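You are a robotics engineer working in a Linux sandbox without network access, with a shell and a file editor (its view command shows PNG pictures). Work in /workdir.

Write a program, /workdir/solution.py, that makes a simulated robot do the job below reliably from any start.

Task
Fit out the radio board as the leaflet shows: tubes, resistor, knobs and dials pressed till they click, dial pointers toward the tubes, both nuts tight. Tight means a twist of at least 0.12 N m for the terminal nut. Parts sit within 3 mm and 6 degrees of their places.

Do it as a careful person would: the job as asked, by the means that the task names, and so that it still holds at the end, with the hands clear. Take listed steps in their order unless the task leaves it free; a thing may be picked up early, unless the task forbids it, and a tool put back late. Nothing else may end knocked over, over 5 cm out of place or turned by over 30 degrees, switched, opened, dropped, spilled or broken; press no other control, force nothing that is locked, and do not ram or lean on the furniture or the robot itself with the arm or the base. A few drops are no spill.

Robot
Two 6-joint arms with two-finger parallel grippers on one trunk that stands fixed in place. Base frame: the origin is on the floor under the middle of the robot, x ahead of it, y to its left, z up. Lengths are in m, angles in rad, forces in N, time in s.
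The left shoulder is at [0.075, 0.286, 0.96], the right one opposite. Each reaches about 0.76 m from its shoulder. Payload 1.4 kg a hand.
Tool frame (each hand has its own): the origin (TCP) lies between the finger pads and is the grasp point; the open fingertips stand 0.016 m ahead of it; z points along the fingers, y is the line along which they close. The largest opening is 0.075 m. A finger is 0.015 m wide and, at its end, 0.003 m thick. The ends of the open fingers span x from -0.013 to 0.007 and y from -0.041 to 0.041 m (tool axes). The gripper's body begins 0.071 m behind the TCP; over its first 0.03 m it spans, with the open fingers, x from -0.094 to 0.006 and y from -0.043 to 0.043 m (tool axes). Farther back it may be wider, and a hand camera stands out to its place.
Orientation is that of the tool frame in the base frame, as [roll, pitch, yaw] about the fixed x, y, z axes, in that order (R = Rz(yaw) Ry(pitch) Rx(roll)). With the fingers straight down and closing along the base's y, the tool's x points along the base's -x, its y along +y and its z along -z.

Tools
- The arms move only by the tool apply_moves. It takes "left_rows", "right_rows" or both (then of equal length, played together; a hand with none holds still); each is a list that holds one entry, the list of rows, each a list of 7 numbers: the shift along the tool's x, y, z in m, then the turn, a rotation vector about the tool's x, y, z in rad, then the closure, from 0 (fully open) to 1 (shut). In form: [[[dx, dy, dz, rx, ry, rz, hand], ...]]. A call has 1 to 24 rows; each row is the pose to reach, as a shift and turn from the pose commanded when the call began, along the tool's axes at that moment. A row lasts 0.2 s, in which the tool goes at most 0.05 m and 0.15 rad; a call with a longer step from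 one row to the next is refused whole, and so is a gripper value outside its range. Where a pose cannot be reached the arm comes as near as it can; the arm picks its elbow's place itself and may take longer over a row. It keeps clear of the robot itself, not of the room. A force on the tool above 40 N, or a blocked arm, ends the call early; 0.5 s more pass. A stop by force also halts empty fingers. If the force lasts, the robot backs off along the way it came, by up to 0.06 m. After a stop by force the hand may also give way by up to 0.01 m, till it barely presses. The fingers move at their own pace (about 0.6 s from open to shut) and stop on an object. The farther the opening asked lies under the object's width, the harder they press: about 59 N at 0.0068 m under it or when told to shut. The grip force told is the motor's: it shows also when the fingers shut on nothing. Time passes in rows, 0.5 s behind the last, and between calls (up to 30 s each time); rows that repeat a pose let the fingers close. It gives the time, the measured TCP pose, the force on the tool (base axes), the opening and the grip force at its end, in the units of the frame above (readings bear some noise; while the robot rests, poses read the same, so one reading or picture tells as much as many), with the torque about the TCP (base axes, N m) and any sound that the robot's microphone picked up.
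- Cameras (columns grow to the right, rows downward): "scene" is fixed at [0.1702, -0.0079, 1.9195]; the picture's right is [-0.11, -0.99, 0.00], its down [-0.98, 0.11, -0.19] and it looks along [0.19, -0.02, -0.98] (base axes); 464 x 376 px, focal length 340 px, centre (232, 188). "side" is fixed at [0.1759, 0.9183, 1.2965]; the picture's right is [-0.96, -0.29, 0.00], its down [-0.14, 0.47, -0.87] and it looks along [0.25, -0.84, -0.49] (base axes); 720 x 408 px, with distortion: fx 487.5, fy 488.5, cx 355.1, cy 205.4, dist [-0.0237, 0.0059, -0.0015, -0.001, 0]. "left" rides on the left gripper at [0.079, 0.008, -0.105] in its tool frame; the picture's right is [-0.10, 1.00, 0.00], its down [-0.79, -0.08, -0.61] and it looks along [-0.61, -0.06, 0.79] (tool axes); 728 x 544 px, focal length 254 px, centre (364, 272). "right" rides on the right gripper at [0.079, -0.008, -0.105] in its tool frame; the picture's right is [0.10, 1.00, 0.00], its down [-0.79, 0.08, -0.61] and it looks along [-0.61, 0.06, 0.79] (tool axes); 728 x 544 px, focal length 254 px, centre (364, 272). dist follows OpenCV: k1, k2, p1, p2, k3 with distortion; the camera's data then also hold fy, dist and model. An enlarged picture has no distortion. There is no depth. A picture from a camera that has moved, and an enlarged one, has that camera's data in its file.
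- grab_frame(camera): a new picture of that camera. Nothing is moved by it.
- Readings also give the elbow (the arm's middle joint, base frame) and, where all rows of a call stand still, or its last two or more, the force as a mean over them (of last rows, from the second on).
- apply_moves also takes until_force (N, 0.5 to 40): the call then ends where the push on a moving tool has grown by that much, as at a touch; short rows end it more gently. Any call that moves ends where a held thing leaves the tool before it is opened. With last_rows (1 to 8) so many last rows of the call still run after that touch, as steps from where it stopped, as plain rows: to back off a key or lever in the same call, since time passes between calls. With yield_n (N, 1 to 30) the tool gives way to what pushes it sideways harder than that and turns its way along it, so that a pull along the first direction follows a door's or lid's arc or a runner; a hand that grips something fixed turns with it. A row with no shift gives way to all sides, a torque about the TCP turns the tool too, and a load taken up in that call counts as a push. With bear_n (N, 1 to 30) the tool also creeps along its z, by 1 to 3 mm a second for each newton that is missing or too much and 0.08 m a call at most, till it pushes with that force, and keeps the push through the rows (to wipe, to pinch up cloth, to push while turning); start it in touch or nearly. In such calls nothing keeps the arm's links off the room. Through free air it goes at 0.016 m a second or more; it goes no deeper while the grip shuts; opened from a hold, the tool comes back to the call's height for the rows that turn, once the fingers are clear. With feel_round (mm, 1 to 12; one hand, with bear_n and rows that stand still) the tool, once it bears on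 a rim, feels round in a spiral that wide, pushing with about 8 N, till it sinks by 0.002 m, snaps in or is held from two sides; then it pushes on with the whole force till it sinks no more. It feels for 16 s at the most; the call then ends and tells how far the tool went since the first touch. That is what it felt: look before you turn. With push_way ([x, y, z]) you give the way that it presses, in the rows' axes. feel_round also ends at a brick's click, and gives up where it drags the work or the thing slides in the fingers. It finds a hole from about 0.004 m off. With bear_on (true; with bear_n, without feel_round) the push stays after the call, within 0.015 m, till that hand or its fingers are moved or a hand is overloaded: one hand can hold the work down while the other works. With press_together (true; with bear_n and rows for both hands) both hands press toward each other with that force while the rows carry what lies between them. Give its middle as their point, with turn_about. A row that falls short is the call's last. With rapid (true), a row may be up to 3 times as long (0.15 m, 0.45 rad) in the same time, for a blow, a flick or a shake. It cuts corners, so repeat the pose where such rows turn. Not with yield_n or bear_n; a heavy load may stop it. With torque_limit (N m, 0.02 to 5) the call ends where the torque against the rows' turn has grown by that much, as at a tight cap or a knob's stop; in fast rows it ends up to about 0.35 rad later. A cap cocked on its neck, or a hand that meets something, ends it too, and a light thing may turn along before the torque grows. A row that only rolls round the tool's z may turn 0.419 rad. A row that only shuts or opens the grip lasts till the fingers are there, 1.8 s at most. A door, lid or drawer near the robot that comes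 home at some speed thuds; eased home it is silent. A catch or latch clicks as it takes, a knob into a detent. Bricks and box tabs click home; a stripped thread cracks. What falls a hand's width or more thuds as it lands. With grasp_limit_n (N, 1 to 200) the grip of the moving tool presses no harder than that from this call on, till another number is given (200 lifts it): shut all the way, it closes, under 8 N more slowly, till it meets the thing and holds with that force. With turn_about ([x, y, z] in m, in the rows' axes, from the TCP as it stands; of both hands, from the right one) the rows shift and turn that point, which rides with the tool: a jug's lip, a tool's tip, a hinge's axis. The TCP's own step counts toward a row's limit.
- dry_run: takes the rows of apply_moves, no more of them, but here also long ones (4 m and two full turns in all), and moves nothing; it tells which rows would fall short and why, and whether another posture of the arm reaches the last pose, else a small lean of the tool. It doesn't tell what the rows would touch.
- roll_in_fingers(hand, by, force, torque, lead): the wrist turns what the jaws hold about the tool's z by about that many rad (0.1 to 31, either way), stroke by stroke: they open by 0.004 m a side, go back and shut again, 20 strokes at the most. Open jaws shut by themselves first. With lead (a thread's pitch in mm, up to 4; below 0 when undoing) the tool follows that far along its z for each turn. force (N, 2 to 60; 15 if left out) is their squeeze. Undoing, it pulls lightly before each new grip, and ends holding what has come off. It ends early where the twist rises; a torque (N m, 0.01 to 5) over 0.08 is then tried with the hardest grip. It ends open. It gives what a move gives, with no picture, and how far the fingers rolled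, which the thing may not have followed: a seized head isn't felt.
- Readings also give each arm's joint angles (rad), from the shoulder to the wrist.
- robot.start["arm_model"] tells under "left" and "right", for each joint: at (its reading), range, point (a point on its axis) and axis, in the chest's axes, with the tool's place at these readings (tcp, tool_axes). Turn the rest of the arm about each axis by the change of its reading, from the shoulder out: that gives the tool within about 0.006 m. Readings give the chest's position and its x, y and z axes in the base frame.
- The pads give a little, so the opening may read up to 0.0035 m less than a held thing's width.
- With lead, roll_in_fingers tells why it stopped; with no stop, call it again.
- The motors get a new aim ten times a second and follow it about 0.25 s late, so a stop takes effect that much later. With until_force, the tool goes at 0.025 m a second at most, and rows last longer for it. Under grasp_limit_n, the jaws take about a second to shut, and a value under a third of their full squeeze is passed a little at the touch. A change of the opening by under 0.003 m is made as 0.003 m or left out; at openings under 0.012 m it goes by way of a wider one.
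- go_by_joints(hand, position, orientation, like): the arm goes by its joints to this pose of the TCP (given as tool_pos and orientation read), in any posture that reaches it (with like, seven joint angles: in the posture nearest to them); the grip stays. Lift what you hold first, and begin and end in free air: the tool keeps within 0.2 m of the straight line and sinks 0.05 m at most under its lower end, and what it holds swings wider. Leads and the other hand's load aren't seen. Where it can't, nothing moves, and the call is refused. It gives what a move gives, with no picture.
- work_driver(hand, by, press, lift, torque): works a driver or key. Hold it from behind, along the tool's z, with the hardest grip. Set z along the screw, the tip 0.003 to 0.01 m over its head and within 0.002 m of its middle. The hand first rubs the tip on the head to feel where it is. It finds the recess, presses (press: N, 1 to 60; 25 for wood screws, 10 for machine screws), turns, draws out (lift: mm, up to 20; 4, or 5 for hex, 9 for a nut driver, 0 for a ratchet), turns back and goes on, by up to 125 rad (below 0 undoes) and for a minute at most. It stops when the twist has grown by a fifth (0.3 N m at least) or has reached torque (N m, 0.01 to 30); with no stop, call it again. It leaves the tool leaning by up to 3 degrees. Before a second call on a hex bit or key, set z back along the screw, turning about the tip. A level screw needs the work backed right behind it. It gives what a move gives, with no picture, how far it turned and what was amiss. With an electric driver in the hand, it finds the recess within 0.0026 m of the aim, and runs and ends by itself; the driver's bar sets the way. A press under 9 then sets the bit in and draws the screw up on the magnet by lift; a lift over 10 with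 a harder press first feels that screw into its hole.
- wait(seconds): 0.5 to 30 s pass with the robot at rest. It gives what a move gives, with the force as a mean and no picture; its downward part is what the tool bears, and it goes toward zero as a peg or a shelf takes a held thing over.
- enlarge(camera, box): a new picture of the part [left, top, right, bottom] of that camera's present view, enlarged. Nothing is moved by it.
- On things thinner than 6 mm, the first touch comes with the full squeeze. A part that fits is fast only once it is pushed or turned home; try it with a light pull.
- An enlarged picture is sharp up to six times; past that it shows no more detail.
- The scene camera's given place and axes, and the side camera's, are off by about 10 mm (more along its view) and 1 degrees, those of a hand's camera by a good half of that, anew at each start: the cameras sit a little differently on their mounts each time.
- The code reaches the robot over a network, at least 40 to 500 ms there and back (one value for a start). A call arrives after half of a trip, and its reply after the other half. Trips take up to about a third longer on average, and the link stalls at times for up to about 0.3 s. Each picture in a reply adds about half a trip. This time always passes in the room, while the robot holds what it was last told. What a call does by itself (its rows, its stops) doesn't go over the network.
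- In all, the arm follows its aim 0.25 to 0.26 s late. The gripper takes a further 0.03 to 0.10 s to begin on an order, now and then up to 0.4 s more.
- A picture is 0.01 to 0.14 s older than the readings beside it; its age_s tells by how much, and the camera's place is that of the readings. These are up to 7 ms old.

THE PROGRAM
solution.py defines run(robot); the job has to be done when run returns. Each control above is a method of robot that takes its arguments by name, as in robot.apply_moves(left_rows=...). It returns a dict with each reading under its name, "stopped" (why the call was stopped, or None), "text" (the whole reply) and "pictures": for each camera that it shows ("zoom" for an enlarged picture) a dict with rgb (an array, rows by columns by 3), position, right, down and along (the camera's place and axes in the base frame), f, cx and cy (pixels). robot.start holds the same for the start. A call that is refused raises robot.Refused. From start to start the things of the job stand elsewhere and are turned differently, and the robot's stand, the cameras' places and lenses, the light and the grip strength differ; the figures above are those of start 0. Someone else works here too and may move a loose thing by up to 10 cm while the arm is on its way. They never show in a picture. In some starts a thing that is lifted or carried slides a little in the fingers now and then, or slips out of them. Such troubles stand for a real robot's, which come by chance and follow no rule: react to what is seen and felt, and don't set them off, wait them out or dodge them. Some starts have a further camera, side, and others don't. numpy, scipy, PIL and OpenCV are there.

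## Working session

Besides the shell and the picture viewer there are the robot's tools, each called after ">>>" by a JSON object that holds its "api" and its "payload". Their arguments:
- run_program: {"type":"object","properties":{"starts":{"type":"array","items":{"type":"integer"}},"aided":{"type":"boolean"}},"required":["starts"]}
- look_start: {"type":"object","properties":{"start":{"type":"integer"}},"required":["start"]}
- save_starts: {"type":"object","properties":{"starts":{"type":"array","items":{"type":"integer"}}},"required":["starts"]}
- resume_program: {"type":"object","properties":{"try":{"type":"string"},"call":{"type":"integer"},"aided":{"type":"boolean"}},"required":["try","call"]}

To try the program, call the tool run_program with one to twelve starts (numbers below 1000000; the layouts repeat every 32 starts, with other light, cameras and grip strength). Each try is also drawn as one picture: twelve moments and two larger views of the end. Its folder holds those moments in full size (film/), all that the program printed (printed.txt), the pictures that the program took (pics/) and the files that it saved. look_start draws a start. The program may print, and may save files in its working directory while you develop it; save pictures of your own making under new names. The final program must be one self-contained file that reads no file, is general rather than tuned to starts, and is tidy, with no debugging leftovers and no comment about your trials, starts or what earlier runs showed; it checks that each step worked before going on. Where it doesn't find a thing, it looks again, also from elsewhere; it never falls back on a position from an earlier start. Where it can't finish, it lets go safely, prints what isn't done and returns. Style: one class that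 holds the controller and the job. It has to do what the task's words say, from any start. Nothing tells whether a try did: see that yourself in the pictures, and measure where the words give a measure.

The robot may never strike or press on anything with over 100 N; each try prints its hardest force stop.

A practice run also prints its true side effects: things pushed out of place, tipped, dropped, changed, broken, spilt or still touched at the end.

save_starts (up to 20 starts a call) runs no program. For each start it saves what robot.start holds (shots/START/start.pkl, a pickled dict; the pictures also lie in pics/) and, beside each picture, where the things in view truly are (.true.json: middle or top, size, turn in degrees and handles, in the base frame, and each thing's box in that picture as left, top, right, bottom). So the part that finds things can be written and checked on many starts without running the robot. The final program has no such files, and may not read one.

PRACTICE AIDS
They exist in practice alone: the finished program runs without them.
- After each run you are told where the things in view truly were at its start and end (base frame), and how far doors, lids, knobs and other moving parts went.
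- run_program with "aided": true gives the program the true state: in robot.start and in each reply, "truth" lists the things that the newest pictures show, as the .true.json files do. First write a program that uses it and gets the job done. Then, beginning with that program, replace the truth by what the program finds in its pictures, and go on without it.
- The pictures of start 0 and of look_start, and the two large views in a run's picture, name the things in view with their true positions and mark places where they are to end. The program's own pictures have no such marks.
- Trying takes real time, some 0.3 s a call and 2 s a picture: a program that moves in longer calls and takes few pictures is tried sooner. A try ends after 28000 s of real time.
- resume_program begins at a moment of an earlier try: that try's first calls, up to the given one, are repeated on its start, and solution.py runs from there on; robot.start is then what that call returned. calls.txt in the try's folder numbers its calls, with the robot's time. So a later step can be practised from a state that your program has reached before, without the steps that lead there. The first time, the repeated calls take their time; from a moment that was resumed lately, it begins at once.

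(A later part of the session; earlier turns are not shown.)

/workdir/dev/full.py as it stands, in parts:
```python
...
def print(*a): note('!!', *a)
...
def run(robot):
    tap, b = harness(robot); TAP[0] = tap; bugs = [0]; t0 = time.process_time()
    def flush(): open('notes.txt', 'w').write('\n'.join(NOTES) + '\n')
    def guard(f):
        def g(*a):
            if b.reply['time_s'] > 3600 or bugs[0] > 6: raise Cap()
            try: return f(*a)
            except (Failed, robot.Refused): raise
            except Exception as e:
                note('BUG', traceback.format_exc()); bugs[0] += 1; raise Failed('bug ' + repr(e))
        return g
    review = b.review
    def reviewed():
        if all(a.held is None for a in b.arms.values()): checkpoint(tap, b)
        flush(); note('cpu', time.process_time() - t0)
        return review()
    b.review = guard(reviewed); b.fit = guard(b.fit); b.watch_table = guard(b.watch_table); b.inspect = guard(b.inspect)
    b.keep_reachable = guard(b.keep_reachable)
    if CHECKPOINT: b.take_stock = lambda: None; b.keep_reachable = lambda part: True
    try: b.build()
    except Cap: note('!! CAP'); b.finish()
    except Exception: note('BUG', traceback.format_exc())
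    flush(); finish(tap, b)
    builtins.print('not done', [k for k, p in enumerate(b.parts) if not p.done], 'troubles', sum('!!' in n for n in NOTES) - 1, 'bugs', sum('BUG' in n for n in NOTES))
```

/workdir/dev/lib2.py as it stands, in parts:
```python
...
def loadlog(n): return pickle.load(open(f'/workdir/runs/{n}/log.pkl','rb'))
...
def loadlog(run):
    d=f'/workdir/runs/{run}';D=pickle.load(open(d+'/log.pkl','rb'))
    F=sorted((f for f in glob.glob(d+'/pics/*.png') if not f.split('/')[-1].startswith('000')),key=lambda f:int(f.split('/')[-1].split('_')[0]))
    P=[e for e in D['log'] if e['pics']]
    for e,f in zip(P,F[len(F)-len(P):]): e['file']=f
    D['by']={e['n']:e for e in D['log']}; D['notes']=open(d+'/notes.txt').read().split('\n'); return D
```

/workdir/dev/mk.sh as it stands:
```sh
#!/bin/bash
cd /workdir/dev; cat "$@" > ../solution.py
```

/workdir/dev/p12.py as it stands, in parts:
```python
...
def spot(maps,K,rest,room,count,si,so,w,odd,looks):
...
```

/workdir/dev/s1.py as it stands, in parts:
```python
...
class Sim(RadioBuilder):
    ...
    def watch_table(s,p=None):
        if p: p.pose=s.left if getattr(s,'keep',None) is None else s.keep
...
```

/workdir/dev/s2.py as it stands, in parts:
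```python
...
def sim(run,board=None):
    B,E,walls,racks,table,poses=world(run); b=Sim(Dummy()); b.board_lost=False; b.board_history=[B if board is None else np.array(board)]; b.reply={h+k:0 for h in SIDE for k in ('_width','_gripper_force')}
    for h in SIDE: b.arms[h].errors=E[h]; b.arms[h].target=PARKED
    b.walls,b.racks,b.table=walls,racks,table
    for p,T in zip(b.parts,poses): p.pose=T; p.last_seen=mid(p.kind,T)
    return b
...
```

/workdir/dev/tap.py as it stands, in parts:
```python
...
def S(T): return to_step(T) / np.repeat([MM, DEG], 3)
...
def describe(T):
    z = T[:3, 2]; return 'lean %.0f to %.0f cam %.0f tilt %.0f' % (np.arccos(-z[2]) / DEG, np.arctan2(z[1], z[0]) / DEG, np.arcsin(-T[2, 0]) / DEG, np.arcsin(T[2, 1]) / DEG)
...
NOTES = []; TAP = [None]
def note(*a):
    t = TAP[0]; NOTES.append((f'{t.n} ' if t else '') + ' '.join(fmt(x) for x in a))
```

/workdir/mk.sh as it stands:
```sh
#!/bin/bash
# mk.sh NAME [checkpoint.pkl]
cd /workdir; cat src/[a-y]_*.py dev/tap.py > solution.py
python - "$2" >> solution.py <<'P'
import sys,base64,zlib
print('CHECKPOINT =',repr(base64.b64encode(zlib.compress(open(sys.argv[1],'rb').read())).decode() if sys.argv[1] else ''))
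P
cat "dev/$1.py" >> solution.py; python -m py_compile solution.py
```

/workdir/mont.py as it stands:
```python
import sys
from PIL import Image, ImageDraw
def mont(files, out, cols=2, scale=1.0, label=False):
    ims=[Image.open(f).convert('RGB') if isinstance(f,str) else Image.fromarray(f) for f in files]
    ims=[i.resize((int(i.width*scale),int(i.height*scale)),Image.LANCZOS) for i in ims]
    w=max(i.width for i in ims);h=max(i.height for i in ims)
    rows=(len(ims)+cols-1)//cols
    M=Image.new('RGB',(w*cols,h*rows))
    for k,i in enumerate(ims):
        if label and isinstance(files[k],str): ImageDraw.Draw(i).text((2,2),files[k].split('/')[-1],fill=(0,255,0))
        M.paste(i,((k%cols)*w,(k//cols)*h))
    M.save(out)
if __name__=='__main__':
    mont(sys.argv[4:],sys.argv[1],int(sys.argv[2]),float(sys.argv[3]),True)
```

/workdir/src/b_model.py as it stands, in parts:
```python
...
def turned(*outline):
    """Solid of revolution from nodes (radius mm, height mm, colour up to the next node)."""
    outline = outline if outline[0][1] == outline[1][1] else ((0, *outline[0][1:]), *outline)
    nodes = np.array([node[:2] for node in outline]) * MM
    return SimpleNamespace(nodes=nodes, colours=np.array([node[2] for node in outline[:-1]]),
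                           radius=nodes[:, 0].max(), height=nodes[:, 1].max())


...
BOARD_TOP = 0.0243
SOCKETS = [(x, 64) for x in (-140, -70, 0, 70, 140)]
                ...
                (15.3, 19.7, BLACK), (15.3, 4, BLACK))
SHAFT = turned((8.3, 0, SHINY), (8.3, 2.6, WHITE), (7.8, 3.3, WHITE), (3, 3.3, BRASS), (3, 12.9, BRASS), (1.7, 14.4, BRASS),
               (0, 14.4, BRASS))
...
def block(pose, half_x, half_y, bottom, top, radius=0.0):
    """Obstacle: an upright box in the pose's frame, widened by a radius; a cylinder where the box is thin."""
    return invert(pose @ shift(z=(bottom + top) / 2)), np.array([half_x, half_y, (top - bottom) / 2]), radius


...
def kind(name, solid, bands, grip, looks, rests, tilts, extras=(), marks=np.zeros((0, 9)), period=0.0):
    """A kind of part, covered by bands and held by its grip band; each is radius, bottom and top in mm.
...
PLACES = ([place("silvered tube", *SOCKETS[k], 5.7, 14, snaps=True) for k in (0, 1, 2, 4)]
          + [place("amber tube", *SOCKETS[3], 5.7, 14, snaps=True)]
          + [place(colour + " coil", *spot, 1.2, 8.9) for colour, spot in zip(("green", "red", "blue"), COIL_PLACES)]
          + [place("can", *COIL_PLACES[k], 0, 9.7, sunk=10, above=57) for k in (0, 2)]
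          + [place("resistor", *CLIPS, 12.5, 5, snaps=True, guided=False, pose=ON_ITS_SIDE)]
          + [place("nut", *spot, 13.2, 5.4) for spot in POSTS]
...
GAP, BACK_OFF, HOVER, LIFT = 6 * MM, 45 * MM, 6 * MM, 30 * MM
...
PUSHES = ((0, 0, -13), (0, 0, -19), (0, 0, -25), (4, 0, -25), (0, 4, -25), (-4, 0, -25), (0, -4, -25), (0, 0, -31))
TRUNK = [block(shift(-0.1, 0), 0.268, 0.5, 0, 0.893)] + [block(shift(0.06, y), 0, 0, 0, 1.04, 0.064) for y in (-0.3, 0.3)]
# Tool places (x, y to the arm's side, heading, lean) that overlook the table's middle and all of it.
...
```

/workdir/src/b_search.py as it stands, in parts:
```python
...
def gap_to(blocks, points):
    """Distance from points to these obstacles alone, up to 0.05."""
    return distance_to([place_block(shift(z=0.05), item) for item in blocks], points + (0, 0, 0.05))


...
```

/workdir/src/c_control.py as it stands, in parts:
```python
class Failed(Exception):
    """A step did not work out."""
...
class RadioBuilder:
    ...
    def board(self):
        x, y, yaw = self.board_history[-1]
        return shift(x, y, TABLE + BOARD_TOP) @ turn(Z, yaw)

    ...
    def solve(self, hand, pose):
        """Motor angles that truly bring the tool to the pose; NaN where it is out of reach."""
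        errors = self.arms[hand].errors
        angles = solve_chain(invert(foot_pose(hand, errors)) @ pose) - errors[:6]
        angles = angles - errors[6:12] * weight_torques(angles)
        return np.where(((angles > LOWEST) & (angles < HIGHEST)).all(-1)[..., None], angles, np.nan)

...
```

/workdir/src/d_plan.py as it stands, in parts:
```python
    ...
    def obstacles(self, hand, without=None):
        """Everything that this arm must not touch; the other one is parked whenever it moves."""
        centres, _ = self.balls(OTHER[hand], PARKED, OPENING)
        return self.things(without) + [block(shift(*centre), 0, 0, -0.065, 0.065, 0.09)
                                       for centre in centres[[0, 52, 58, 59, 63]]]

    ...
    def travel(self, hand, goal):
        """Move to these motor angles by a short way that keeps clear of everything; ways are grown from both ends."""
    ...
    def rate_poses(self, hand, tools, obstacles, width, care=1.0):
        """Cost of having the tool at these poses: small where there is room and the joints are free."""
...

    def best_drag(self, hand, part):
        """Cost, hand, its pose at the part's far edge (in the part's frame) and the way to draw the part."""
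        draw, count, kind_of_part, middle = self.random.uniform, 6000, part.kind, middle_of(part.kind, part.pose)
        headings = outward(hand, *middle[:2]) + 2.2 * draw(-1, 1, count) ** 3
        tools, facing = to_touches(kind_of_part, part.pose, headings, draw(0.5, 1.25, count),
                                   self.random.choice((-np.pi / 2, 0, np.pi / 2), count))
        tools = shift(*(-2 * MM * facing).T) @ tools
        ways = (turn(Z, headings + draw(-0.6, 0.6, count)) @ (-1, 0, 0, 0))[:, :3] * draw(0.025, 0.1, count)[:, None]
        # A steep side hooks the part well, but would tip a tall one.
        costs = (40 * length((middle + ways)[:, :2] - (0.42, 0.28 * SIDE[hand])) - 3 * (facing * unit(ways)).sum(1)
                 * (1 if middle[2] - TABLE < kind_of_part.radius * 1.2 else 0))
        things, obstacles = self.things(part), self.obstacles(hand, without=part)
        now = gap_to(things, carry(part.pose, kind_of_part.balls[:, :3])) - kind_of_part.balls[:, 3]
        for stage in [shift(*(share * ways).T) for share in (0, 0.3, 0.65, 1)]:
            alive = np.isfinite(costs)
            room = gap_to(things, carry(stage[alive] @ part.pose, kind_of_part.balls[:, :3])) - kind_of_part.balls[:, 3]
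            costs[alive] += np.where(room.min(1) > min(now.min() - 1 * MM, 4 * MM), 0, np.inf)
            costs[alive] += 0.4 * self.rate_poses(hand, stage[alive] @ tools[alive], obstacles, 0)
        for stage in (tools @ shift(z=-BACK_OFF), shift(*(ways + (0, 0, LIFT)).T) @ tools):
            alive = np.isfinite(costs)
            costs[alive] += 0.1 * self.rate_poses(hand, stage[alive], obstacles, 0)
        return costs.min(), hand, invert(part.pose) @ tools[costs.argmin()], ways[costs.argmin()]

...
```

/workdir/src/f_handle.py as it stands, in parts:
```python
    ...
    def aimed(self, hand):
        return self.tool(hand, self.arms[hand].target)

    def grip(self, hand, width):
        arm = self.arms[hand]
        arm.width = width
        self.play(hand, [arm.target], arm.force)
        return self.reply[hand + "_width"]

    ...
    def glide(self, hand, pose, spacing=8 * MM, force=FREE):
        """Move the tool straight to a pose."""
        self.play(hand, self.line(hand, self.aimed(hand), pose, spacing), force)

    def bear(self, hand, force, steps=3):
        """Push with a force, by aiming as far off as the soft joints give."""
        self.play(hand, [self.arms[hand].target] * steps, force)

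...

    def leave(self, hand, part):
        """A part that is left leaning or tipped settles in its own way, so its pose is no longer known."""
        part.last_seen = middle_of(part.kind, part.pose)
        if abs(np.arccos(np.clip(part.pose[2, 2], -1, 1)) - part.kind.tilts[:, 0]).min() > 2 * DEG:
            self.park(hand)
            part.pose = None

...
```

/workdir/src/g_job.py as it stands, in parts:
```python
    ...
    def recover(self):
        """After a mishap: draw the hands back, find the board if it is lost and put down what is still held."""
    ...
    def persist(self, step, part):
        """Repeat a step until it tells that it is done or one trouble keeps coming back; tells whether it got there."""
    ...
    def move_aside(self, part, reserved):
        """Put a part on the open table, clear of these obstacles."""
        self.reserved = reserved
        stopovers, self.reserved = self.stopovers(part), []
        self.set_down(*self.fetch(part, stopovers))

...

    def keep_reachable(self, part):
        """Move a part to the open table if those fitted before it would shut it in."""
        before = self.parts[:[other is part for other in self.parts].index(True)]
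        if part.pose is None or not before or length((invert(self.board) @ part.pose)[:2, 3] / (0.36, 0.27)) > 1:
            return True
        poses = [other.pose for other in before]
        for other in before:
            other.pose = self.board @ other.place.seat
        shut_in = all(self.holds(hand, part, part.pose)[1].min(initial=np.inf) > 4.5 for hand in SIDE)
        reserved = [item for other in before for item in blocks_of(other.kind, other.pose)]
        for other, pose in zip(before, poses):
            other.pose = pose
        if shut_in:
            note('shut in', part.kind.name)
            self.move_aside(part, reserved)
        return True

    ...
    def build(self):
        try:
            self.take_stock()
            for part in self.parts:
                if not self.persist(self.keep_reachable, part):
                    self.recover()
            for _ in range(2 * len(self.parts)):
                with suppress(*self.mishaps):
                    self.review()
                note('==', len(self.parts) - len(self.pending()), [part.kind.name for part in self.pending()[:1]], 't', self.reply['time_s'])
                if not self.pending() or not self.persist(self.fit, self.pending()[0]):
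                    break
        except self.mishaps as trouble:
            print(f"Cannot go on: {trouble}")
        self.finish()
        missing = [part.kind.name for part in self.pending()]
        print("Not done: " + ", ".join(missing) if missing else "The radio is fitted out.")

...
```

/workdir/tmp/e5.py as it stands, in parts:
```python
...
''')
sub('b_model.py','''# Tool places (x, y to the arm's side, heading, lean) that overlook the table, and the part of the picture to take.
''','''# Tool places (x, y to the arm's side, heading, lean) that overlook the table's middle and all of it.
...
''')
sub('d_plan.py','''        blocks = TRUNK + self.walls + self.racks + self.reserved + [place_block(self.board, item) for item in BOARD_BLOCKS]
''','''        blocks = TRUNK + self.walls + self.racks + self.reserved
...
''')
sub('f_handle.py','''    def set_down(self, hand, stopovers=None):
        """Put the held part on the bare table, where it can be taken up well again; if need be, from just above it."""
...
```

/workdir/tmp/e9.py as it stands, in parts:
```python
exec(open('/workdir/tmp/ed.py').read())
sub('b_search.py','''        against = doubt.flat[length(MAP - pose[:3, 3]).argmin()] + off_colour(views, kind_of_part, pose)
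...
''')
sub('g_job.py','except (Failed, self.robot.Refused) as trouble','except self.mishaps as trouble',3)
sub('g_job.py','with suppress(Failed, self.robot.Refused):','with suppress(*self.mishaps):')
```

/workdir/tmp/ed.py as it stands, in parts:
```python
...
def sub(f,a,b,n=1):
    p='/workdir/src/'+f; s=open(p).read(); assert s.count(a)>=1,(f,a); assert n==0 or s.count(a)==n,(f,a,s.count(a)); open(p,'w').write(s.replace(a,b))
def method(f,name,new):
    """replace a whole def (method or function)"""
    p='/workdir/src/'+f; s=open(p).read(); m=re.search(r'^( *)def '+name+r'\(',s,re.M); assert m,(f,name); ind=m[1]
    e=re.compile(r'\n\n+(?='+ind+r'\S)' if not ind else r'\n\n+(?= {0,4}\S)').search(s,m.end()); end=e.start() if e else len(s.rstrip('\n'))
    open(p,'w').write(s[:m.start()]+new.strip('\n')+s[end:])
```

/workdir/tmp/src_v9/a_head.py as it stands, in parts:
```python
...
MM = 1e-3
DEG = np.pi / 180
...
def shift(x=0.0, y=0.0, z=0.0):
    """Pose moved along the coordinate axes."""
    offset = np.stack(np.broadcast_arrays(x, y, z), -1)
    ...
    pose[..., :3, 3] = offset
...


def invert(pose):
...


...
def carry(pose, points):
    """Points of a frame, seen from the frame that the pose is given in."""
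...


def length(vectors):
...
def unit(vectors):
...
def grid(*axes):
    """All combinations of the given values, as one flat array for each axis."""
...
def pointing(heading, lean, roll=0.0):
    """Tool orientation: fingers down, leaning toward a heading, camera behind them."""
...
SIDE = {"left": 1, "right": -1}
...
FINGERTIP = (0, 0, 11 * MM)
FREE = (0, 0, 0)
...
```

```bash
cd /workdir && rm -rf tmp/src_v10 && cp -r src tmp/src_v10 && cat > tmp/e40.py <<'E'
exec(open('/workdir/tmp/ed.py').read())
sub('b_model.py','''TRUNK = [block''','''# The hands can work on places that lie between these distances ahead; the board slides under about this push.
NEAREST, FARTHEST, BOARD_DRAG = 0.26, 0.62, 4.0
TRUNK = [block''')
sub('d_plan.py','''    def best_drag(self, hand, part):''','''    def board_way(self):
        """The shift that brings all places on the board into easy reach, as far as the furniture allows."""
        ahead = (self.board @ np.array([spot.seat for spot in PLACES]))[:, 0, 3]
        ways = np.outer(np.linspace(0, 1, 21), (max(NEAREST - ahead.min(), 0) + min(FARTHEST - ahead.max(), 0), 0, 0))
        points = np.array(grid(np.linspace(-0.19, 0.19, 20), np.linspace(-0.1, 0.1, 11), (-0.02, 0))).T
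        room = gap_to(self.walls + self.racks, carry(shift(*ways.T) @ self.board, points)).min(1)
        return ways[np.cumprod(room >= min(room[0], 3 * MM)).sum() - 1]

    def plan_slide(self, way):
        """A hand and its pose round one of the sockets, best one that leads the board's middle on this way."""
        draw, count, options = self.random.uniform, 6000, []
        sockets = carry(self.board, np.c_[self.random.choice(SOCKETS, count), np.full(count, 13)] * MM)
        tools = shift(*sockets.T) @ pointing(draw(0, 2 * np.pi, count), draw(-0.3, 0.7, count)) @ invert(shift(*FINGERTIP))
        for hand in SIDE:
            costs = sum(self.rate_poses(hand, stage @ tools, self.obstacles(hand), SOCKET_SPAN + 2 * GAP)
                        for stage in (shift(), shift(z=LIFT), shift(*way + (0, 0, LIFT))))
            costs += 30 * (1 - unit(sockets - self.board[:3, 3]) @ unit(way))
            options.append((costs.min(), hand, tools[costs.argmin()]))
        cost, hand, tool = min(options, key=first_of)
        note('slide', cost, hand, way * 1e3, describe(tool), (invert(self.board) @ tool)[:3, 3] * 1e3)
        if np.isinf(cost):
            raise Failed("no grasp reaches a socket")
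        return hand, tool

    def best_drag(self, hand, part):''')
sub('b_model.py','''SHAFT = turned(''','''SOCKET_SPAN = 37.4 * MM
SHAFT = turned(''')
sub('f_handle.py','''    def leave(self, hand, part):''','''    def slide_board(self, way):
        """Take the empty board by a socket and slide it along the table."""
        hand, tool = self.plan_slide(way)
        self.grip(hand, SOCKET_SPAN + 2 * GAP)
        self.travel(hand, self.solve(hand, shift(z=LIFT) @ tool))
        self.glide(hand, tool, 4 * MM)
        self.board_lost = True
        if abs(self.grip(hand, 0) - SOCKET_SPAN) < 5 * MM:
            note('socket', self.reply[hand + '_width'] * 1e3)
            self.bear(hand, BOARD_DRAG * unit(way))
            self.glide(hand, shift(*way) @ tool, 3 * MM, BOARD_DRAG * unit(way))
            note('slid', self.reply[hand + '_wrist_force'], S(invert(self.aimed(hand)) @ self.tool(hand)), self.reply[hand + '_width'] * 1e3)
            self.bear(hand, FREE)
        self.grip(hand, SOCKET_SPAN + 2 * GAP)
        self.glide(hand, shift(z=LIFT) @ self.aimed(hand))

    def leave(self, hand, part):''')
sub('g_job.py','''    def keep_reachable(self, part):''','''    def give_way(self, part):
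        """Move a part aside if it lies where the board has to go."""
        ground, balls = [block(shift(*self.board_way()) @ self.board, 0.19, 0.1, -BOARD_TOP, 0, 0.012)], part.kind.balls
        if part.pose is not None and (gap_to(ground, carry(part.pose, balls[:, :3])) < balls[:, 3]).any():
            self.move_aside(part, ground)
        return True

    def place_board(self):
        """Slide the board to where the hands can work on all of it, unless it is nearly there."""
        for slack in (30 * MM, 10 * MM, 10 * MM):
            note('board way', self.board_way() * 1e3, self.board_history[-1] * (1e3, 1e3, 1 / DEG))
            if length(self.board_way()) < slack:
                return
            self.prepare(self.give_way)
            try:
                self.slide_board(self.board_way())
            except self.mishaps as trouble:
                print(f"board: {trouble}")
            self.recover()
            self.watch_table()

    def prepare(self, step):
        """Take a step with each part that only eases the job, so that it goes on even where the step fails."""
        for part in self.parts:
            if not self.persist(step, part):
                self.recover()

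    def keep_reachable(self, part):''')
sub('g_job.py','''            for part in self.parts:
                if not self.persist(self.keep_reachable, part):
                    self.recover()
''','''            self.place_board()
            self.prepare(self.keep_reachable)
''')
E
python tmp/e40.py && cat > tmp/y3.py <<'E'
exec(open('/workdir/dev/s2.py').read().split("if __name__")[0])
for run in sys.argv[1:]:
    b=sim(run); w=b.board_way(); print(run,w*1e3, [ (invert(x[0])[:3,3].round(3), x[1]) for x in b.walls+b.racks])
    if length(w)>.02:
        NOTES.clear(); b.prepare(b.give_way)
        try: b.plan_slide(w)
        except Failed as e: print(e)
        print('\n'.join(NOTES))
E
cat dev/lib2.py | head -30; sed -n 1,60p dev/s1.py; OMP_NUM_THREADS=1 python tmp/y3.py 035_start21 035_start23 035_start22 035_start24
```

```text
import glob
exec(''.join(open(f).read() for f in sorted(glob.glob('/workdir/src/[a-y]_*.py')))); exec(open('/workdir/dev/tap.py').read())
def qof(r,h):
    q,m=r[h+'_joint angles'],-SIDE[h]; return np.array([m*q[0],q[1],q[3],q[4],m*(q[5]-np.pi/2),m*q[6]])
def told(r,h):
    T=shift(*r[h+'_tool_pos']); T[:3,:3]=Rotation.from_euler('xyz',r[h+'_orientation']).as_matrix(); return T
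def commands(D):
    cmd={}
    for e in D['log']:
        r,kw=e['reply'],e['kw']
        if e['name']=='go_by_joints':
            T=shift(*kw['position']); T[:3,:3]=Rotation.from_euler('xyz',kw['orientation']).as_matrix(); cmd[kw['hand']]=T
        if e['name']=='apply_moves':
            h='left' if 'left_rows' in kw else 'right'
            rows=cmd[h]@to_pose(np.array(kw[h+'_rows'][0])[:,:6]); cmd[h]=rows[-1]
            yield e,h,rows
def loadlog(n): return pickle.load(open(f'/workdir/runs/{n}/log.pkl','rb'))
import json,sys
from PIL import Image
sys.path.insert(0,'/workdir')
from mont import mont
def runview(D,run,n,mask=False):
    r=[v for v in D['views'] if v['n']==n][0]; e=[e for e in D['log'] if e['n']==n][0]; p=list(e['pics'].values())[0]
    im=np.array(Image.open(e['file']).convert('RGB')); T=tool_pose(r['hand'],r['angles'],r['errors'])
    v=SimpleNamespace(smoothed={},hand=r['hand'],angles=r['angles'],n=n,tool=T,grasp=r.get('grasp'),width=r['width'],pose=r['pose'].copy(),focal=p['f'],centre=np.array([p['cx'],p['cy']]),image=np.sqrt(im.astype(np.float32)/255+.01),clear=np.zeros(im.shape[:2],np.uint8),rgb=im,rec=r)
    v.clear[3:-3,3:-3]=255
    if mask:
        for c in finger_corners(r['width'])+[BODY]: hide(v,carry(T,c))
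    return v
def draw(v,E,pose,im=None,col=(0,255,0),r=6):
exec(open('dev/p5.py').read())
class Sim(RadioBuilder):
    def angles(s,h): return s.arms[h].target if hasattr(s,'arms') and h in s.arms else PARKED
    def play(s,h,path,force=FREE):
        a=s.arms[h]; path=np.array(path); assert not np.isnan(path).any(); a.target=path[-1]
        s.reply=dict(s.reply); s.reply[h+'_width']=a.width; s.reply[h+'_gripper_force']=0; s.reply[h+'_wrist_force']=0
    def ease_in(s,h,pose,on): s.arms[h].target=s.line(h,pose,pose)[-1]; s.line(h,pose,on)
    def grip(s,h,w):
        s.arms[h].width=w; r=w or jaws(s.cur.kind,0); s.reply[h+'_width']=r; return r
    def look(s,h,points=None,box=None): return SimpleNamespace(hand=h,angles=s.arms[h].target,pose=s.camera(h))
    def hide_hand(s,v): return v
    def locate(s,p):
        if p.pose is None:
            T=s.left; t=np.arccos(T[2,2].clip(-1,1)); t=max(x for x in p.kind.tilts[:,0] if x<t+1e-3); pl=shift(*mid(p.kind,T)[:2],TABLE)@turn(Z,np.arctan2(T[1,2],T[0,2]))
            p.pose=pl@laid(p.kind,t)@turn(Z,1.0)
        s.cur=p; v=s.view_of(corners_of(p.kind,p.pose,.02),(24 if p.kind.extras else 55)*DEG,(.16,.4),[]); r=v.pose[:3,3]-mid(p.kind,p.pose); note('view',v.hand,length(r),np.arcsin(unit(r)[2])/DEG)
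    def watch_table(s,p=None):
        if p: p.pose=s.left if getattr(s,'keep',None) is None else s.keep
    def inspect(s): s.keep=s.cur.pose
    def overview(s): pass
    def refit(s,v,k,pose): return SimpleNamespace(pose=pose,share=1)
    def see_held(s,h,around=None): s.reply[h+'_width']=jaws(s.arms[h].held.kind,0)
    def measure(s,h,seat):
        T=invert(s.board)@s.tool(h)@invert(s.arms[h].grasp); return shift(z=-min((T-seat)[2,3],.02))@T if s.leaning else T
    leaning=False
    def leave(s,h,p): s.left=p.pose; super().leave(h,p)
    def see_pins(s,h):
        q=s.posture_to_show(h); s.travel(h,q); note('show',q)
    def bear(s,h,f,steps=3): s.leaning=f[2]<0
    def press(s,h): return True
    def see_seated(s,p,h=None,e=0): return shift(),p.pose
    def tighten(s,part):
        h,G=s.plan_strokes(part); part.pose=s.board@part.place.seat; s.grip(h,jaws(part.kind,.004)); s.travel(h,s.solve(h,shift(z=LIFT)@part.pose@G[len(G)//2])); part.pose=shift(z=-THREAD)@part.pose; s.arms[h].target=s.solve(h,shift(z=LIFT)@part.pose@G[-3]); len(G)<14 and print('   strokes',h,len(G),describe(part.pose@G[len(G)//2]))
    def drag(s,p,*k): a=mid(p.kind,p.pose); super().drag(p,*k); print('   drag',p.kind.name,a[:2],'->',mid(p.kind,p.pose)[:2],[n for n in NOTES if n.startswith('drag')][-1])
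    def set_down(s,h,st=None): p=s.arms[h].held; a=mid(p.kind,s.tool(h)@invert(s.arms[h].grasp)); super().set_down(h,st); print('   down',p.kind.name,h,a[:2],'->',mid(p.kind,s.left)[:2],[n for n in NOTES if n.startswith('down')][-1])
def sim(i):
    D=load(f'01[23]_start{i}'); b=Sim(Dummy()); b.board_lost=False; b.board_history=[D['board'][-1]]; b.reply={h+k:0 for h in SIDE for k in ('_width','_gripper_force')}
    for h in SIDE: b.arms[h].errors=D['arms'][h].errors; b.arms[h].target=PARKED
    b.walls,b.racks,b.table=pickle.load(open(f'tmp/furn{i}.pkl','rb'))
    for p,T in zip(b.parts,pickle.load(open(f'tmp/res{i}.pkl','rb'))):
        m=mid(p.kind,T); flip=shift(*m)@turn(Z,np.pi)@shift(*-m)@T
        if i==3 and is_upright(T) and 'tube' in p.kind.name: T=shift(.457,.335,TABLE+.005) if m[0]>.3 else shift(.197,.309,TABLE)@p.kind.rests[0]
        if i==4 and p.kind.name=='red coil': T=flip
        if i==8 and m[0]>.68 and 'silv' in p.kind.name: T=shift(.019,.011)@flip
        p.pose=T; p.last_seen=m
    return b
if __name__=='__main__':
  for i in map(int,sys.argv[1:]):
    t0=time.time(); b=sim(i); NOTES.clear(); print('START',i,b.board_history[-1])
    if os.environ.get('FLIP'):
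        for k,p in enumerate(b.parts):
            if p.kind.name in('can','nut','knob','dial') or k==6: p.pose=shift(*mid(p.kind,p.pose)[:2],TABLE)@turn(Z,k)@laid(p.kind,p.kind.tilts[2 if k%2==0 else 1,0])
    for p in b.parts: b.persist(b.keep_reachable,p)
    for k,p in enumerate(b.parts):
        note('==',k,p.kind.name); n=[0]
        def step(p):
            n[0]+=1
            return True if n[0]>5 else b.fit(p)
        b.persist(step,p)
        if not p.seated:
035_start21 [-82.46   0.     0.  ] [(array([ 0.58, -1.03,  1.24]), array([0.5, 1. , 0.5])), (array([ 1.02, -0.05,  0.77]), array([0.2 , 0.21, 0.15])), (array([0.62, 0.34, 0.75]), array([0.06, 0.1 , 0.01])), (array([ 0.64, -0.33,  0.74]), array([0.03, 0.09, 0.01])), (array([ 0.4 , -0.3 ,  0.75]), array([0.02, 0.03, 0.01]))]
   down silvered tube left [0.39 0.18] -> [ 0.46 -0.22] down 0.00 lean 57 to -54 cam 57 tilt -0 0.00
   down green coil right [ 0.64 -0.21] -> [ 0.39 -0.01] down 90.00 lean 13 to 143 cam 12 tilt 5 0.00
   down red coil right [ 0.46 -0.06] -> [ 0.4 -0.1] down 0.00 lean 25 to 57 cam 25 tilt 0 0.00
   down can right [0.48 0.12] -> [ 0.54 -0.42] down 0.00 lean 33 to 5 cam 33 tilt -0 0.00
   down can left [0.47 0.2 ] -> [0.48 0.46] down 0.00 lean 32 to 52 cam 32 tilt 0 0.00
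   down dial right [ 0.45 -0.16] -> [ 0.47 -0.39] down 0.00 lean 2 to -87 cam -2 tilt -0 0.00
view left 0.16 55.31
plan l:(2179 0.13) r:(1995 0.71) direct (inf)
detour (0.34 left) 0.00
grasp left lean 30 to 57 cam -29 tilt -4
  see 1 45.00 [0.0 0.0 -0.0] [0.0 0.0 0.0]
  see 1 15.00 [0.0 0.0 -0.0] [0.0 0.0 0.0]
  see 1 0.00 [0.0 0.0 -0.0] [0.0 0.0 0.0]
gripped 38.20
destination 0.07
down 0.00 lean 57 to -54 cam 57 tilt -0 0.00
view right 0.16 24.61
plan l:(0 99.00) r:(1527 0.50) direct (inf)
detour (2.49 right) 0.71
grasp right lean 25 to 8 cam 11 tilt -22
  see 1 45.00 [0.0 0.0 0.0] [0.0 0.0 0.0]
  see 1 15.00 [0.0 0.0 0.0] [0.0 0.0 0.0]
  see 1 0.00 [0.0 0.0 0.0] [0.0 0.0 0.0]
gripped 30.00
destination 1.21
down 90.00 lean 13 to 143 cam 12 tilt 5 0.00
view right 0.18 25.31
plan l:(1362 0.00) r:(1533 0.00) direct (inf)
detour (8.03 right) 1.41
grasp right lean 25 to 10 cam 25 tilt -0
  see 1 45.00 [0.0 -0.0 0.0] [0.0 0.0 0.0]
  see 1 15.00 [0.0 -0.0 0.0] [0.0 -0.0 0.0]
  see 1 0.00 [0.0 -0.0 0.0] [0.0 -0.0 0.0]
gripped 30.00
destination 8.03
down 0.00 lean 25 to 57 cam 25 tilt 0 0.00
view left 0.16 56.22
plan l:(1315 0.00) r:(820 0.00) direct (inf)
detour (0.02 right) 0.01
grasp right lean 33 to 73 cam 33 tilt 0
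  see 1 45.00 [0.0 0.0 0.0] [0.0 0.0 0.0]
  see 1 15.00 [0.0 0.0 0.0] [0.0 0.0 0.0]
  see 1 0.00 [0.0 0.0 0.0] [0.0 0.0 0.0]
gripped 49.00
destination 0.01
down 0.00 lean 33 to 5 cam 33 tilt -0 0.00
view left 0.16 56.20
plan l:(1606 0.00) r:(2371 0.01) direct (inf)
detour (0.01 left) 0.00
grasp left lean 32 to -19 cam 32 tilt 0
  see 1 45.00 [-0.0 0.0 0.0] [0.0 0.0 0.0]
  see 1 15.00 [-0.0 0.0 0.0] [0.0 0.0 0.0]
  see 1 0.00 [-0.0 0.0 0.0] [0.0 0.0 0.0]
gripped 49.00
destination 0.00
down 0.00 lean 32 to 52 cam 32 tilt 0 0.00
view right 0.17 55.14
plan l:(1340 0.54) r:(1763 0.42) direct (inf)
detour (6.89 right) 5.92
grasp right lean 2 to -123 cam -2 tilt 0
  see 1 45.00 [0.0 0.0 0.0] [0.0 0.0 0.0]
  see 1 15.00 [0.0 0.0 0.0] [0.0 0.0 0.0]
  see 1 0.00 [0.0 0.0 0.0] [0.0 0.0 0.0]
gripped 30.00
destination 6.43
down 0.00 lean 2 to -87 cam -2 tilt -0 0.00
slide 1.98 left [-82.5 0.0 0.0] lean 39 to -5 cam 39 tilt 0 [1.0 70.9 21.5]
035_start23 [32.53  0.    0.  ] [(array([ 0.6 , -1.02,  1.24]), array([0.5, 1. , 0.5])), (array([ 0.86, -0.02,  0.77]), array([0.2 , 0.21, 0.15])), (array([0.45, 0.34, 0.75]), array([0.06, 0.1 , 0.01])), (array([ 0.49, -0.34,  0.74]), array([0.03, 0.09, 0.01])), (array([ 0.24, -0.3 ,  0.75]), array([0.02, 0.03, 0.01]))]
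slide 4.49 left [32.5 0.0 0.0] lean 31 to -0 cam 31 tilt 0 [134.3 64.2 22.4]
035_start22 [0. 0. 0.] [(array([ 0.6 , -1.07,  1.24]), array([0.5, 1. , 0.5])), (array([ 0.98, -0.09,  0.77]), array([0.2 , 0.21, 0.15])), (array([0.56, 0.29, 0.75]), array([0.06, 0.1 , 0.01])), (array([ 0.6 , -0.38,  0.74]), array([0.03, 0.09, 0.01])), (array([ 0.35, -0.35,  0.75]), array([0.02, 0.03, 0.01]))]
035_start24 [0. 0. 0.] [(array([ 0.6 , -1.07,  1.24]), array([0.5, 1. , 0.5])), (array([ 0.9 , -0.12,  0.77]), array([0.2 , 0.21, 0.15])), (array([0.47, 0.29, 0.75]), array([0.06, 0.1 , 0.01])), (array([ 0.51, -0.39,  0.74]), array([0.03, 0.09, 0.01])), (array([ 0.26, -0.35,  0.75]), array([0.02, 0.03, 0.01]))]
```

```bash
cd /workdir && sed 's/^    try: b.build()/    try: b.take_stock(); b.place_board(); b.finish(); checkpoint(tap, b)/' dev/full.py > dev/brd.py && ./mk.sh brd
```

```text
(no output)
```

>>> {"api": "run_program", "payload": {"starts": [21,23]}}

```text
start 21: the program ran to its end; ended at 437 s after 261 calls; force stops 0; side effects: none; picture: runs/037_start21/film.png
truly, at the start (base frame, m): radio board middle [0.626, 0.022, 0.762], turned 93.0 degrees; green coil middle [0.64, -0.206, 0.755], turned 160.0 degrees; red coil middle [0.455, -0.058, 0.768], turned 11.0 degrees; blue coil middle [0.704, -0.242, 0.768], turned -165.0 degrees; copper shield can middle [0.476, 0.119, 0.773], turned 91.0 degrees; copper shield can middle [0.469, 0.198, 0.773], turned -4.0 degrees; silvered amplifier tube middle [0.392, 0.176, 0.758], turned -18.0 degrees; silvered amplifier tube middle [0.788, 0.275, 0.758], turned 12.0 degrees; silvered amplifier tube middle [0.498, 0.28, 0.758], turned -72.0 degrees; amber detector tube middle [0.381, 0.289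, 0.758], turned -152.0 degrees; silvered amplifier tube middle [0.467, 0.353, 0.758], turned 135.0 degrees; tuning dial middle [0.454, -0.163, 0.752], turned -162.0 degrees; tuning dial middle [0.523, -0.272, 0.752], turned -16.0 degrees; rheostat knob middle [0.402, 0.086, 0.75], turned 111.0 degrees; rheostat knob middle [0.371, -0.238, 0.75], turned -162.0 degrees; terminal nut middle [0.421, -0.41, 0.746], turned 75.0 degrees
truly, at the end (base frame, m): radio board middle [0.559, 0.012, 0.762], turned 94.0 degrees; green coil middle [0.571, -0.43, 0.755], turned -104.0 degrees; red coil middle [0.472, 0.429, 0.768], turned 73.0 degrees; blue coil middle [0.704, -0.242, 0.768], turned -165.0 degrees; copper shield can middle [0.574, -0.323, 0.773], turned 8.0 degrees; copper shield can middle [0.384, 0.472, 0.773], turned 55.0 degrees; silvered amplifier tube middle [0.415, -0.198, 0.785], turned 120.0 degrees; silvered amplifier tube middle [0.788, 0.275, 0.758], turned 12.0 degrees; silvered amplifier tube middle [0.498, 0.28, 0.758], turned -72.0 degrees; amber detector tube middle [0.381, 0.289, 0.758], turned -152.0 degrees; silvered amplifier tube middle [0.467, 0.353, 0.758], turned 135.0 degrees; tuning dial middle [0.468, -0.344, 0.752], turned 37.0 degrees; tuning dial middle [0.523, -0.272, 0.752], turned -16.0 degrees; rheostat knob middle [0.402, 0.086, 0.75], turned 111.0 degrees; rheostat knob middle [0.371, -0.238, 0.75], turned -162.0 degrees; terminal nut middle [0.421, -0.41, 0.746], turned 75.0 degrees
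not done [0, 1, 2, 3, 4, 5, 6, 7, 8, 9, 10, 11, 12, 13, 14, 15, 16] troubles -1 bugs 0

start 23: the program ran to its end; ended at 214 s after 110 calls; force stops 0; side effects: none; picture: runs/037_start23/film.png
truly, at the start (base frame, m): radio board middle [0.39, -0.032, 0.762], turned 1.0 degrees; green coil middle [0.482, -0.48, 0.768], turned 66.0 degrees; red coil middle [0.356, -0.262, 0.768], turned -99.0 degrees; blue coil middle [0.4, -0.388, 0.768], turned -131.0 degrees; copper shield can middle [0.316, 0.326, 0.773], turned 51.0 degrees; copper shield can middle [0.265, 0.432, 0.773], turned 166.0 degrees; silvered amplifier tube middle [0.467, 0.165, 0.758], turned 83.0 degrees; silvered amplifier tube middle [0.569, 0.267, 0.758], turned 111.0 degrees; silvered amplifier tube middle [0.233, 0.192, 0.758], turned -22.0 degrees; amber detector tube middle [0.353, 0.183, 0.758], turned 107.0 degrees; silvered amplifier tube middle [0.57, 0.186, 0.758], turned 16.0 degrees; tuning dial middle [0.317, -0.387, 0.752], turned -26.0 degrees; tuning dial middle [0.68, -0.362, 0.752], turned 33.0 degrees; rheostat knob middle [0.358, -0.183, 0.75], turned 19.0 degrees; rheostat knob middle [0.227, -0.409, 0.75], turned -5.0 degrees; terminal nut middle [0.375, -0.452, 0.746], turned 71.0 degrees
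truly, at the end (base frame, m): radio board middle [0.39, -0.033, 0.762], turned 1.0 degrees; green coil middle [0.482, -0.48, 0.768], turned 66.0 degrees; red coil middle [0.356, -0.262, 0.768], turned -99.0 degrees; blue coil middle [0.4, -0.388, 0.768], turned -131.0 degrees; copper shield can middle [0.316, 0.326, 0.773], turned 51.0 degrees; copper shield can middle [0.265, 0.432, 0.773], turned 166.0 degrees; silvered amplifier tube middle [0.467, 0.165, 0.758], turned 83.0 degrees; silvered amplifier tube middle [0.569, 0.267, 0.758], turned 111.0 degrees; silvered amplifier tube middle [0.233, 0.192, 0.758], turned -22.0 degrees; amber detector tube middle [0.353, 0.183, 0.758], turned 107.0 degrees; silvered amplifier tube middle [0.57, 0.186, 0.758], turned 16.0 degrees; tuning dial middle [0.317, -0.387, 0.752], turned -26.0 degrees; tuning dial middle [0.68, -0.362, 0.752], turned 33.0 degrees; rheostat knob middle [0.358, -0.183, 0.75], turned 19.0 degrees; rheostat knob middle [0.227, -0.409, 0.75], turned -5.0 degrees; terminal nut middle [0.375, -0.452, 0.746], turned 71.0 degrees
not done [0, 1, 2, 3, 4, 5, 6, 7, 8, 9, 10, 11, 12, 13, 14, 15, 16] troubles -1 bugs 0
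```

```bash
cd /workdir && grep -E "board way|slide|socket|slid|!!|BUG|sight" runs/037_start21/notes.txt | tail -14; echo; grep -vE " found " runs/037_start23/notes.txt | tail -32
```

```text
177 slide 2.00 right [-83.7 0.0 0.0] lean 40 to 25 cam 40 tilt 0 [-2.6 70.6 21.4]
181 socket 36.50
184 slid (18.10 8.10 -3.50) [-16.8 -14.1 10.8 2.2 -4.3 2.3] 36.40
190 sight left (0.72 469.89)
208 board way [-30.9 0.0 0.0] [574.1 12.3 93.5]
231 slide 2.01 right [-30.9 0.0 0.0] lean 40 to 5 cam 40 tilt 0 [-0.1 71.1 21.4]
235 socket 36.70
237 slid (11.70 4.00 -0.20) [-13.1 0.2 10.8 -0.3 -3.5 0.6] 36.80
243 sight left (0.73 474.43)
247 board way [-20.5 0.0 0.0] [563.2 10.5 93.8]
247 slide 2.03 right [-20.5 0.0 0.0] lean 40 to -2 cam 40 tilt 0 [0.7 71.0 21.5]
251 socket 36.70
253 slid (11.60 4.10 -0.30) [-8.5 2.5 9.1 -0.3 -2.6 0.7] 36.70
259 sight left (0.72 477.42)

6 sight left (0.77 736.67)
8 sight left (0.77 695.06)
11 sight left (0.75 747.57)
13 sight left (0.74 651.31)
15 sight left (0.73 731.96)
17 sight left (0.73 601.20)
19 sight left (0.74 680.38)
22 sight right (0.79 744.20)
24 sight right (0.75 716.82)
26 sight right (0.76 798.01)
29 sight right (0.74 578.69)
32 sight right (0.73 756.23)
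35 sight right (0.75 671.88)
38 sight right (0.77 714.49)
40 scene (0.78 [-10.0 12.9 4.9 -0.3 0.4 -0.8])
71 board way [32.4 0.0 0.0] [381.5 -31.5 1.4]
71 slide 4.48 left [32.4 0.0 0.0] lean 28 to -7 cam 28 tilt 0 [134.9 64.8 22.7]
80 sight left (0.79 768.02)
82 watch ()
82 board way [32.6 0.0 0.0] [381.4 -31.2 1.3]
82 slide 4.48 left [32.6 0.0 0.0] lean 30 to 2 cam 30 tilt 0 [134.4 63.9 22.5]
86 socket 36.70
88 slid (-14.80 3.90 5.90) [24.0 4.5 -17.9 -0.9 6.4 0.1] 36.90
94 sight left (0.79 767.03)
96 watch ()
96 board way [32.3 0.0 0.0] [381.8 -31.7 1.1]
96 slide 4.42 left [32.3 0.0 0.0] lean 30 to -2 cam 30 tilt 0 [134.5 64.3 22.5]
100 socket 36.70
102 slid (-14.30 3.60 7.70) [26.9 3.1 -19.4 -0.6 7.1 0.7] 36.70
108 sight left (0.79 763.37)
110 watch ()
```

View /workdir/runs/037_start23/film.png

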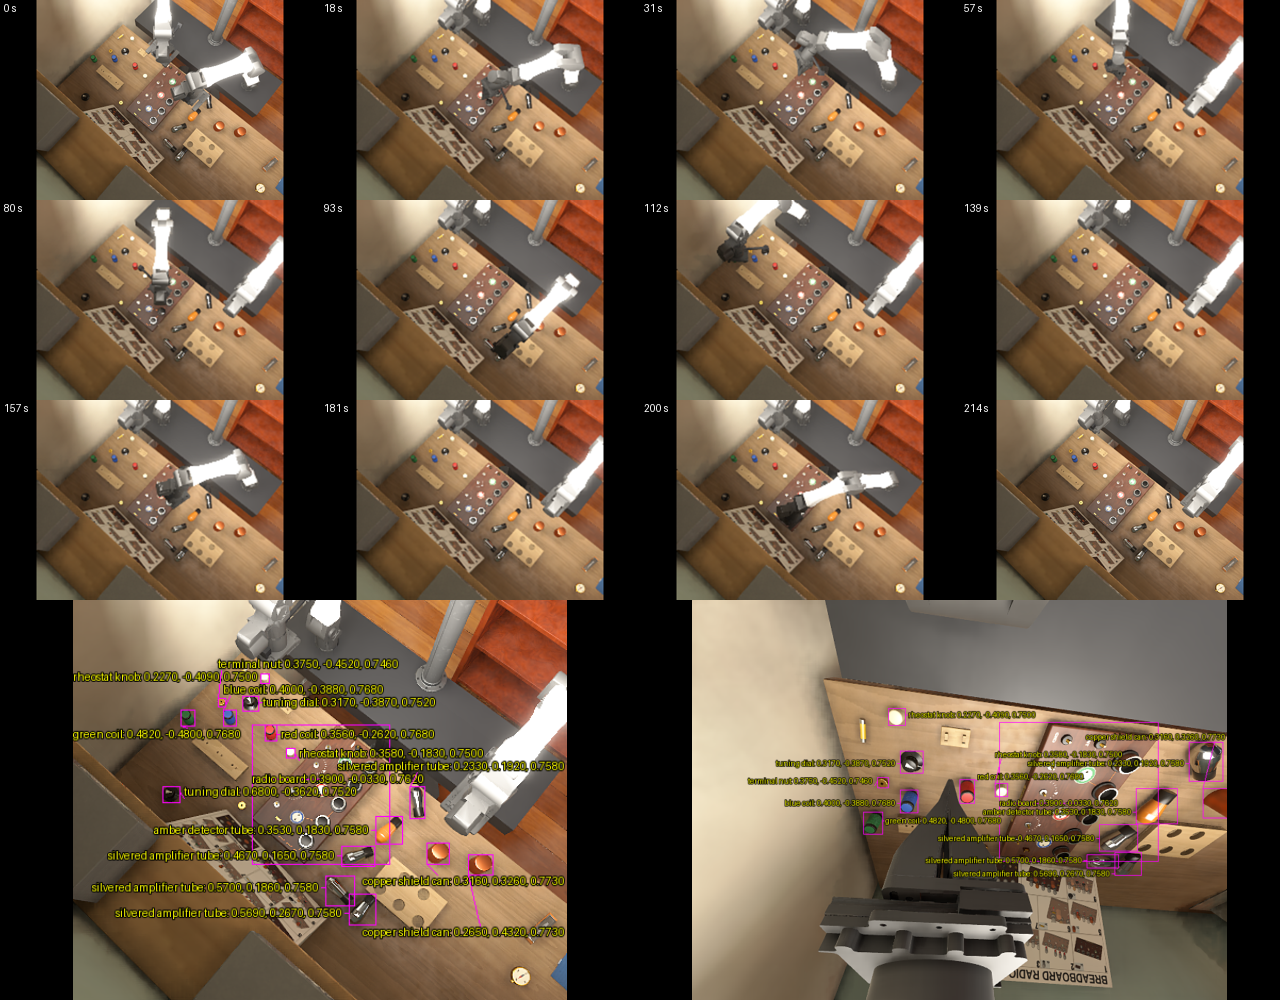

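```bash
cd /workdir && python - <<'E'
exec(open('/workdir/dev/lib2.py').read())
D=loadlog('037_start23')
for e in D['log']:
    if 71<e['n']<90:
        r=e['reply']; print(e['n'],e['name'],np.round(r.get('left_tool_pos',0),4),r.get('left_width'),r.get('left_gripper_force'),r.get('left_wrist_force'),r.get('stopped'),r.get('heard'))
E
```

```text
72 apply_moves [0.21 0.3  1.  ] 0.0493 0.0 [0.8, -0.9, -0.2] None None
73 apply_moves [0.52 0.02 0.83] 0.0493 0.0 [-9.6, 8.3, 0.1] None None
74 apply_moves [0.52 0.02 0.8 ] 0.0493 0.1 [0.8, -1.3, 0.8] None None
75 apply_moves [0.52 0.02 0.8 ] 0.0448 60.1 [-1.1, 1.4, 0.4] None None
76 apply_moves [0.52 0.02 0.79] 0.0499 0.0 [-1.2, 1.8, -0.3] None None
77 apply_moves [0.52 0.02 0.83] 0.0499 0.0 [0.9, 0.2, -1.4] None None
78 apply_moves [0.21 0.3  1.  ] 0.0499 0.0 [4.3, -1.4, 2.2] None None
79 apply_moves [0.37 0.07 0.98] 0.0499 0.1 [-6.0, 5.8, -4.1] None None
80 enlarge 0 None None None None None
81 apply_moves [0.21 0.3  1.  ] 0.0499 0.0 [2.5, -0.5, 1.6] None None
82 grab_frame 0 None None None None None
83 apply_moves [0.21 0.3  1.  ] 0.0499 0.0 [2.2, -1.6, -0.1] None None
84 apply_moves [0.52 0.02 0.83] 0.0499 0.0 [-5.8, 4.2, 0.7] None None
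85 apply_moves [0.52 0.02 0.8 ] 0.0499 0.2 [-1.6, 1.1, 1.9] None None
86 apply_moves [0.52 0.02 0.8 ] 0.0367 59.4 [1.1, -1.0, 3.0] None None
87 apply_moves [0.52 0.02 0.8 ] 0.0367 59.8 [2.8, -4.0, 2.1] None None
88 apply_moves [0.52 0.02 0.8 ] 0.0369 59.8 [-14.8, 3.9, 5.9] None None
89 apply_moves [0.52 0.02 0.8 ] 0.0369 59.8 [-13.6, 6.7, 6.5] None None
```

```bash
cd /workdir && cat > tmp/e41.py <<'E'
exec(open('/workdir/tmp/ed.py').read())
sub('b_model.py','NEAREST, FARTHEST, BOARD_DRAG = 0.26, 0.62, 4.0','NEAREST, FARTHEST, BOARD_DRAG = 0.26, 0.62, 11.0')
sub('d_plan.py','np.full(count, 13)','np.full(count, 15)')
method('f_handle.py','slide_board','''
    def slide_board(self, way):
        """Take the empty board by a socket and slide it along the table, easing its weight a little."""
        hand, tool = self.plan_slide(way)
        pull = BOARD_DRAG * (unit(way) + (0, 0, 0.2))
        self.grip(hand, SOCKET_SPAN + 2 * GAP)
        self.travel(hand, self.solve(hand, shift(z=LIFT) @ tool))
        self.glide(hand, tool, 4 * MM)
        self.board_lost = True
        if self.grip(hand, 0) > SOCKET_SPAN - 5 * MM:
            note('socket', self.reply[hand + '_width'] * 1e3)
            self.bear(hand, pull, 5)
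            self.glide(hand, shift(*way) @ tool, 3 * MM, pull)
            note('slid', self.reply[hand + '_wrist_force'], S(invert(self.aimed(hand)) @ self.tool(hand)), self.reply[hand + '_width'] * 1e3)
            self.bear(hand, FREE, 5)
        self.grip(hand, SOCKET_SPAN + 2 * GAP)
        self.glide(hand, shift(z=LIFT) @ self.aimed(hand))
''')
E
python tmp/e41.py && ./mk.sh brd
```

```text
(no output)
```

>>> {"api": "run_program", "payload": {"starts": [23]}}

```text
start 23: the program ran to its end; ended at 212 s after 110 calls; force stops 0; side effects: none; picture: runs/038_start23/film.png
truly, at the start (base frame, m): radio board middle [0.39, -0.032, 0.762], turned 1.0 degrees; green coil middle [0.482, -0.48, 0.768], turned 66.0 degrees; red coil middle [0.356, -0.262, 0.768], turned -99.0 degrees; blue coil middle [0.4, -0.388, 0.768], turned -131.0 degrees; copper shield can middle [0.316, 0.326, 0.773], turned 51.0 degrees; copper shield can middle [0.265, 0.432, 0.773], turned 166.0 degrees; silvered amplifier tube middle [0.467, 0.165, 0.758], turned 83.0 degrees; silvered amplifier tube middle [0.569, 0.267, 0.758], turned 111.0 degrees; silvered amplifier tube middle [0.233, 0.192, 0.758], turned -22.0 degrees; amber detector tube middle [0.353, 0.183, 0.758], turned 107.0 degrees; silvered amplifier tube middle [0.57, 0.186, 0.758], turned 16.0 degrees; tuning dial middle [0.317, -0.387, 0.752], turned -26.0 degrees; tuning dial middle [0.68, -0.362, 0.752], turned 33.0 degrees; rheostat knob middle [0.358, -0.183, 0.75], turned 19.0 degrees; rheostat knob middle [0.227, -0.409, 0.75], turned -5.0 degrees; terminal nut middle [0.375, -0.452, 0.746], turned 71.0 degrees
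truly, at the end (base frame, m): radio board middle [0.409, -0.034, 0.762], turned -2.0 degrees; green coil middle [0.482, -0.48, 0.768], turned 66.0 degrees; red coil middle [0.356, -0.262, 0.768], turned -99.0 degrees; blue coil middle [0.4, -0.388, 0.768], turned -131.0 degrees; copper shield can middle [0.316, 0.326, 0.773], turned 51.0 degrees; copper shield can middle [0.265, 0.432, 0.773], turned 166.0 degrees; silvered amplifier tube middle [0.467, 0.165, 0.758], turned 83.0 degrees; silvered amplifier tube middle [0.569, 0.267, 0.758], turned 111.0 degrees; silvered amplifier tube middle [0.233, 0.192, 0.758], turned -22.0 degrees; amber detector tube middle [0.353, 0.183, 0.758], turned 107.0 degrees; silvered amplifier tube middle [0.57, 0.186, 0.758], turned 16.0 degrees; tuning dial middle [0.317, -0.387, 0.752], turned -26.0 degrees; tuning dial middle [0.68, -0.362, 0.752], turned 33.0 degrees; rheostat knob middle [0.358, -0.183, 0.75], turned 19.0 degrees; rheostat knob middle [0.227, -0.409, 0.75], turned -5.0 degrees; terminal nut middle [0.375, -0.452, 0.746], turned 71.0 degrees
not done [0, 1, 2, 3, 4, 5, 6, 7, 8, 9, 10, 11, 12, 13, 14, 15, 16] troubles 1 bugs 0
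```

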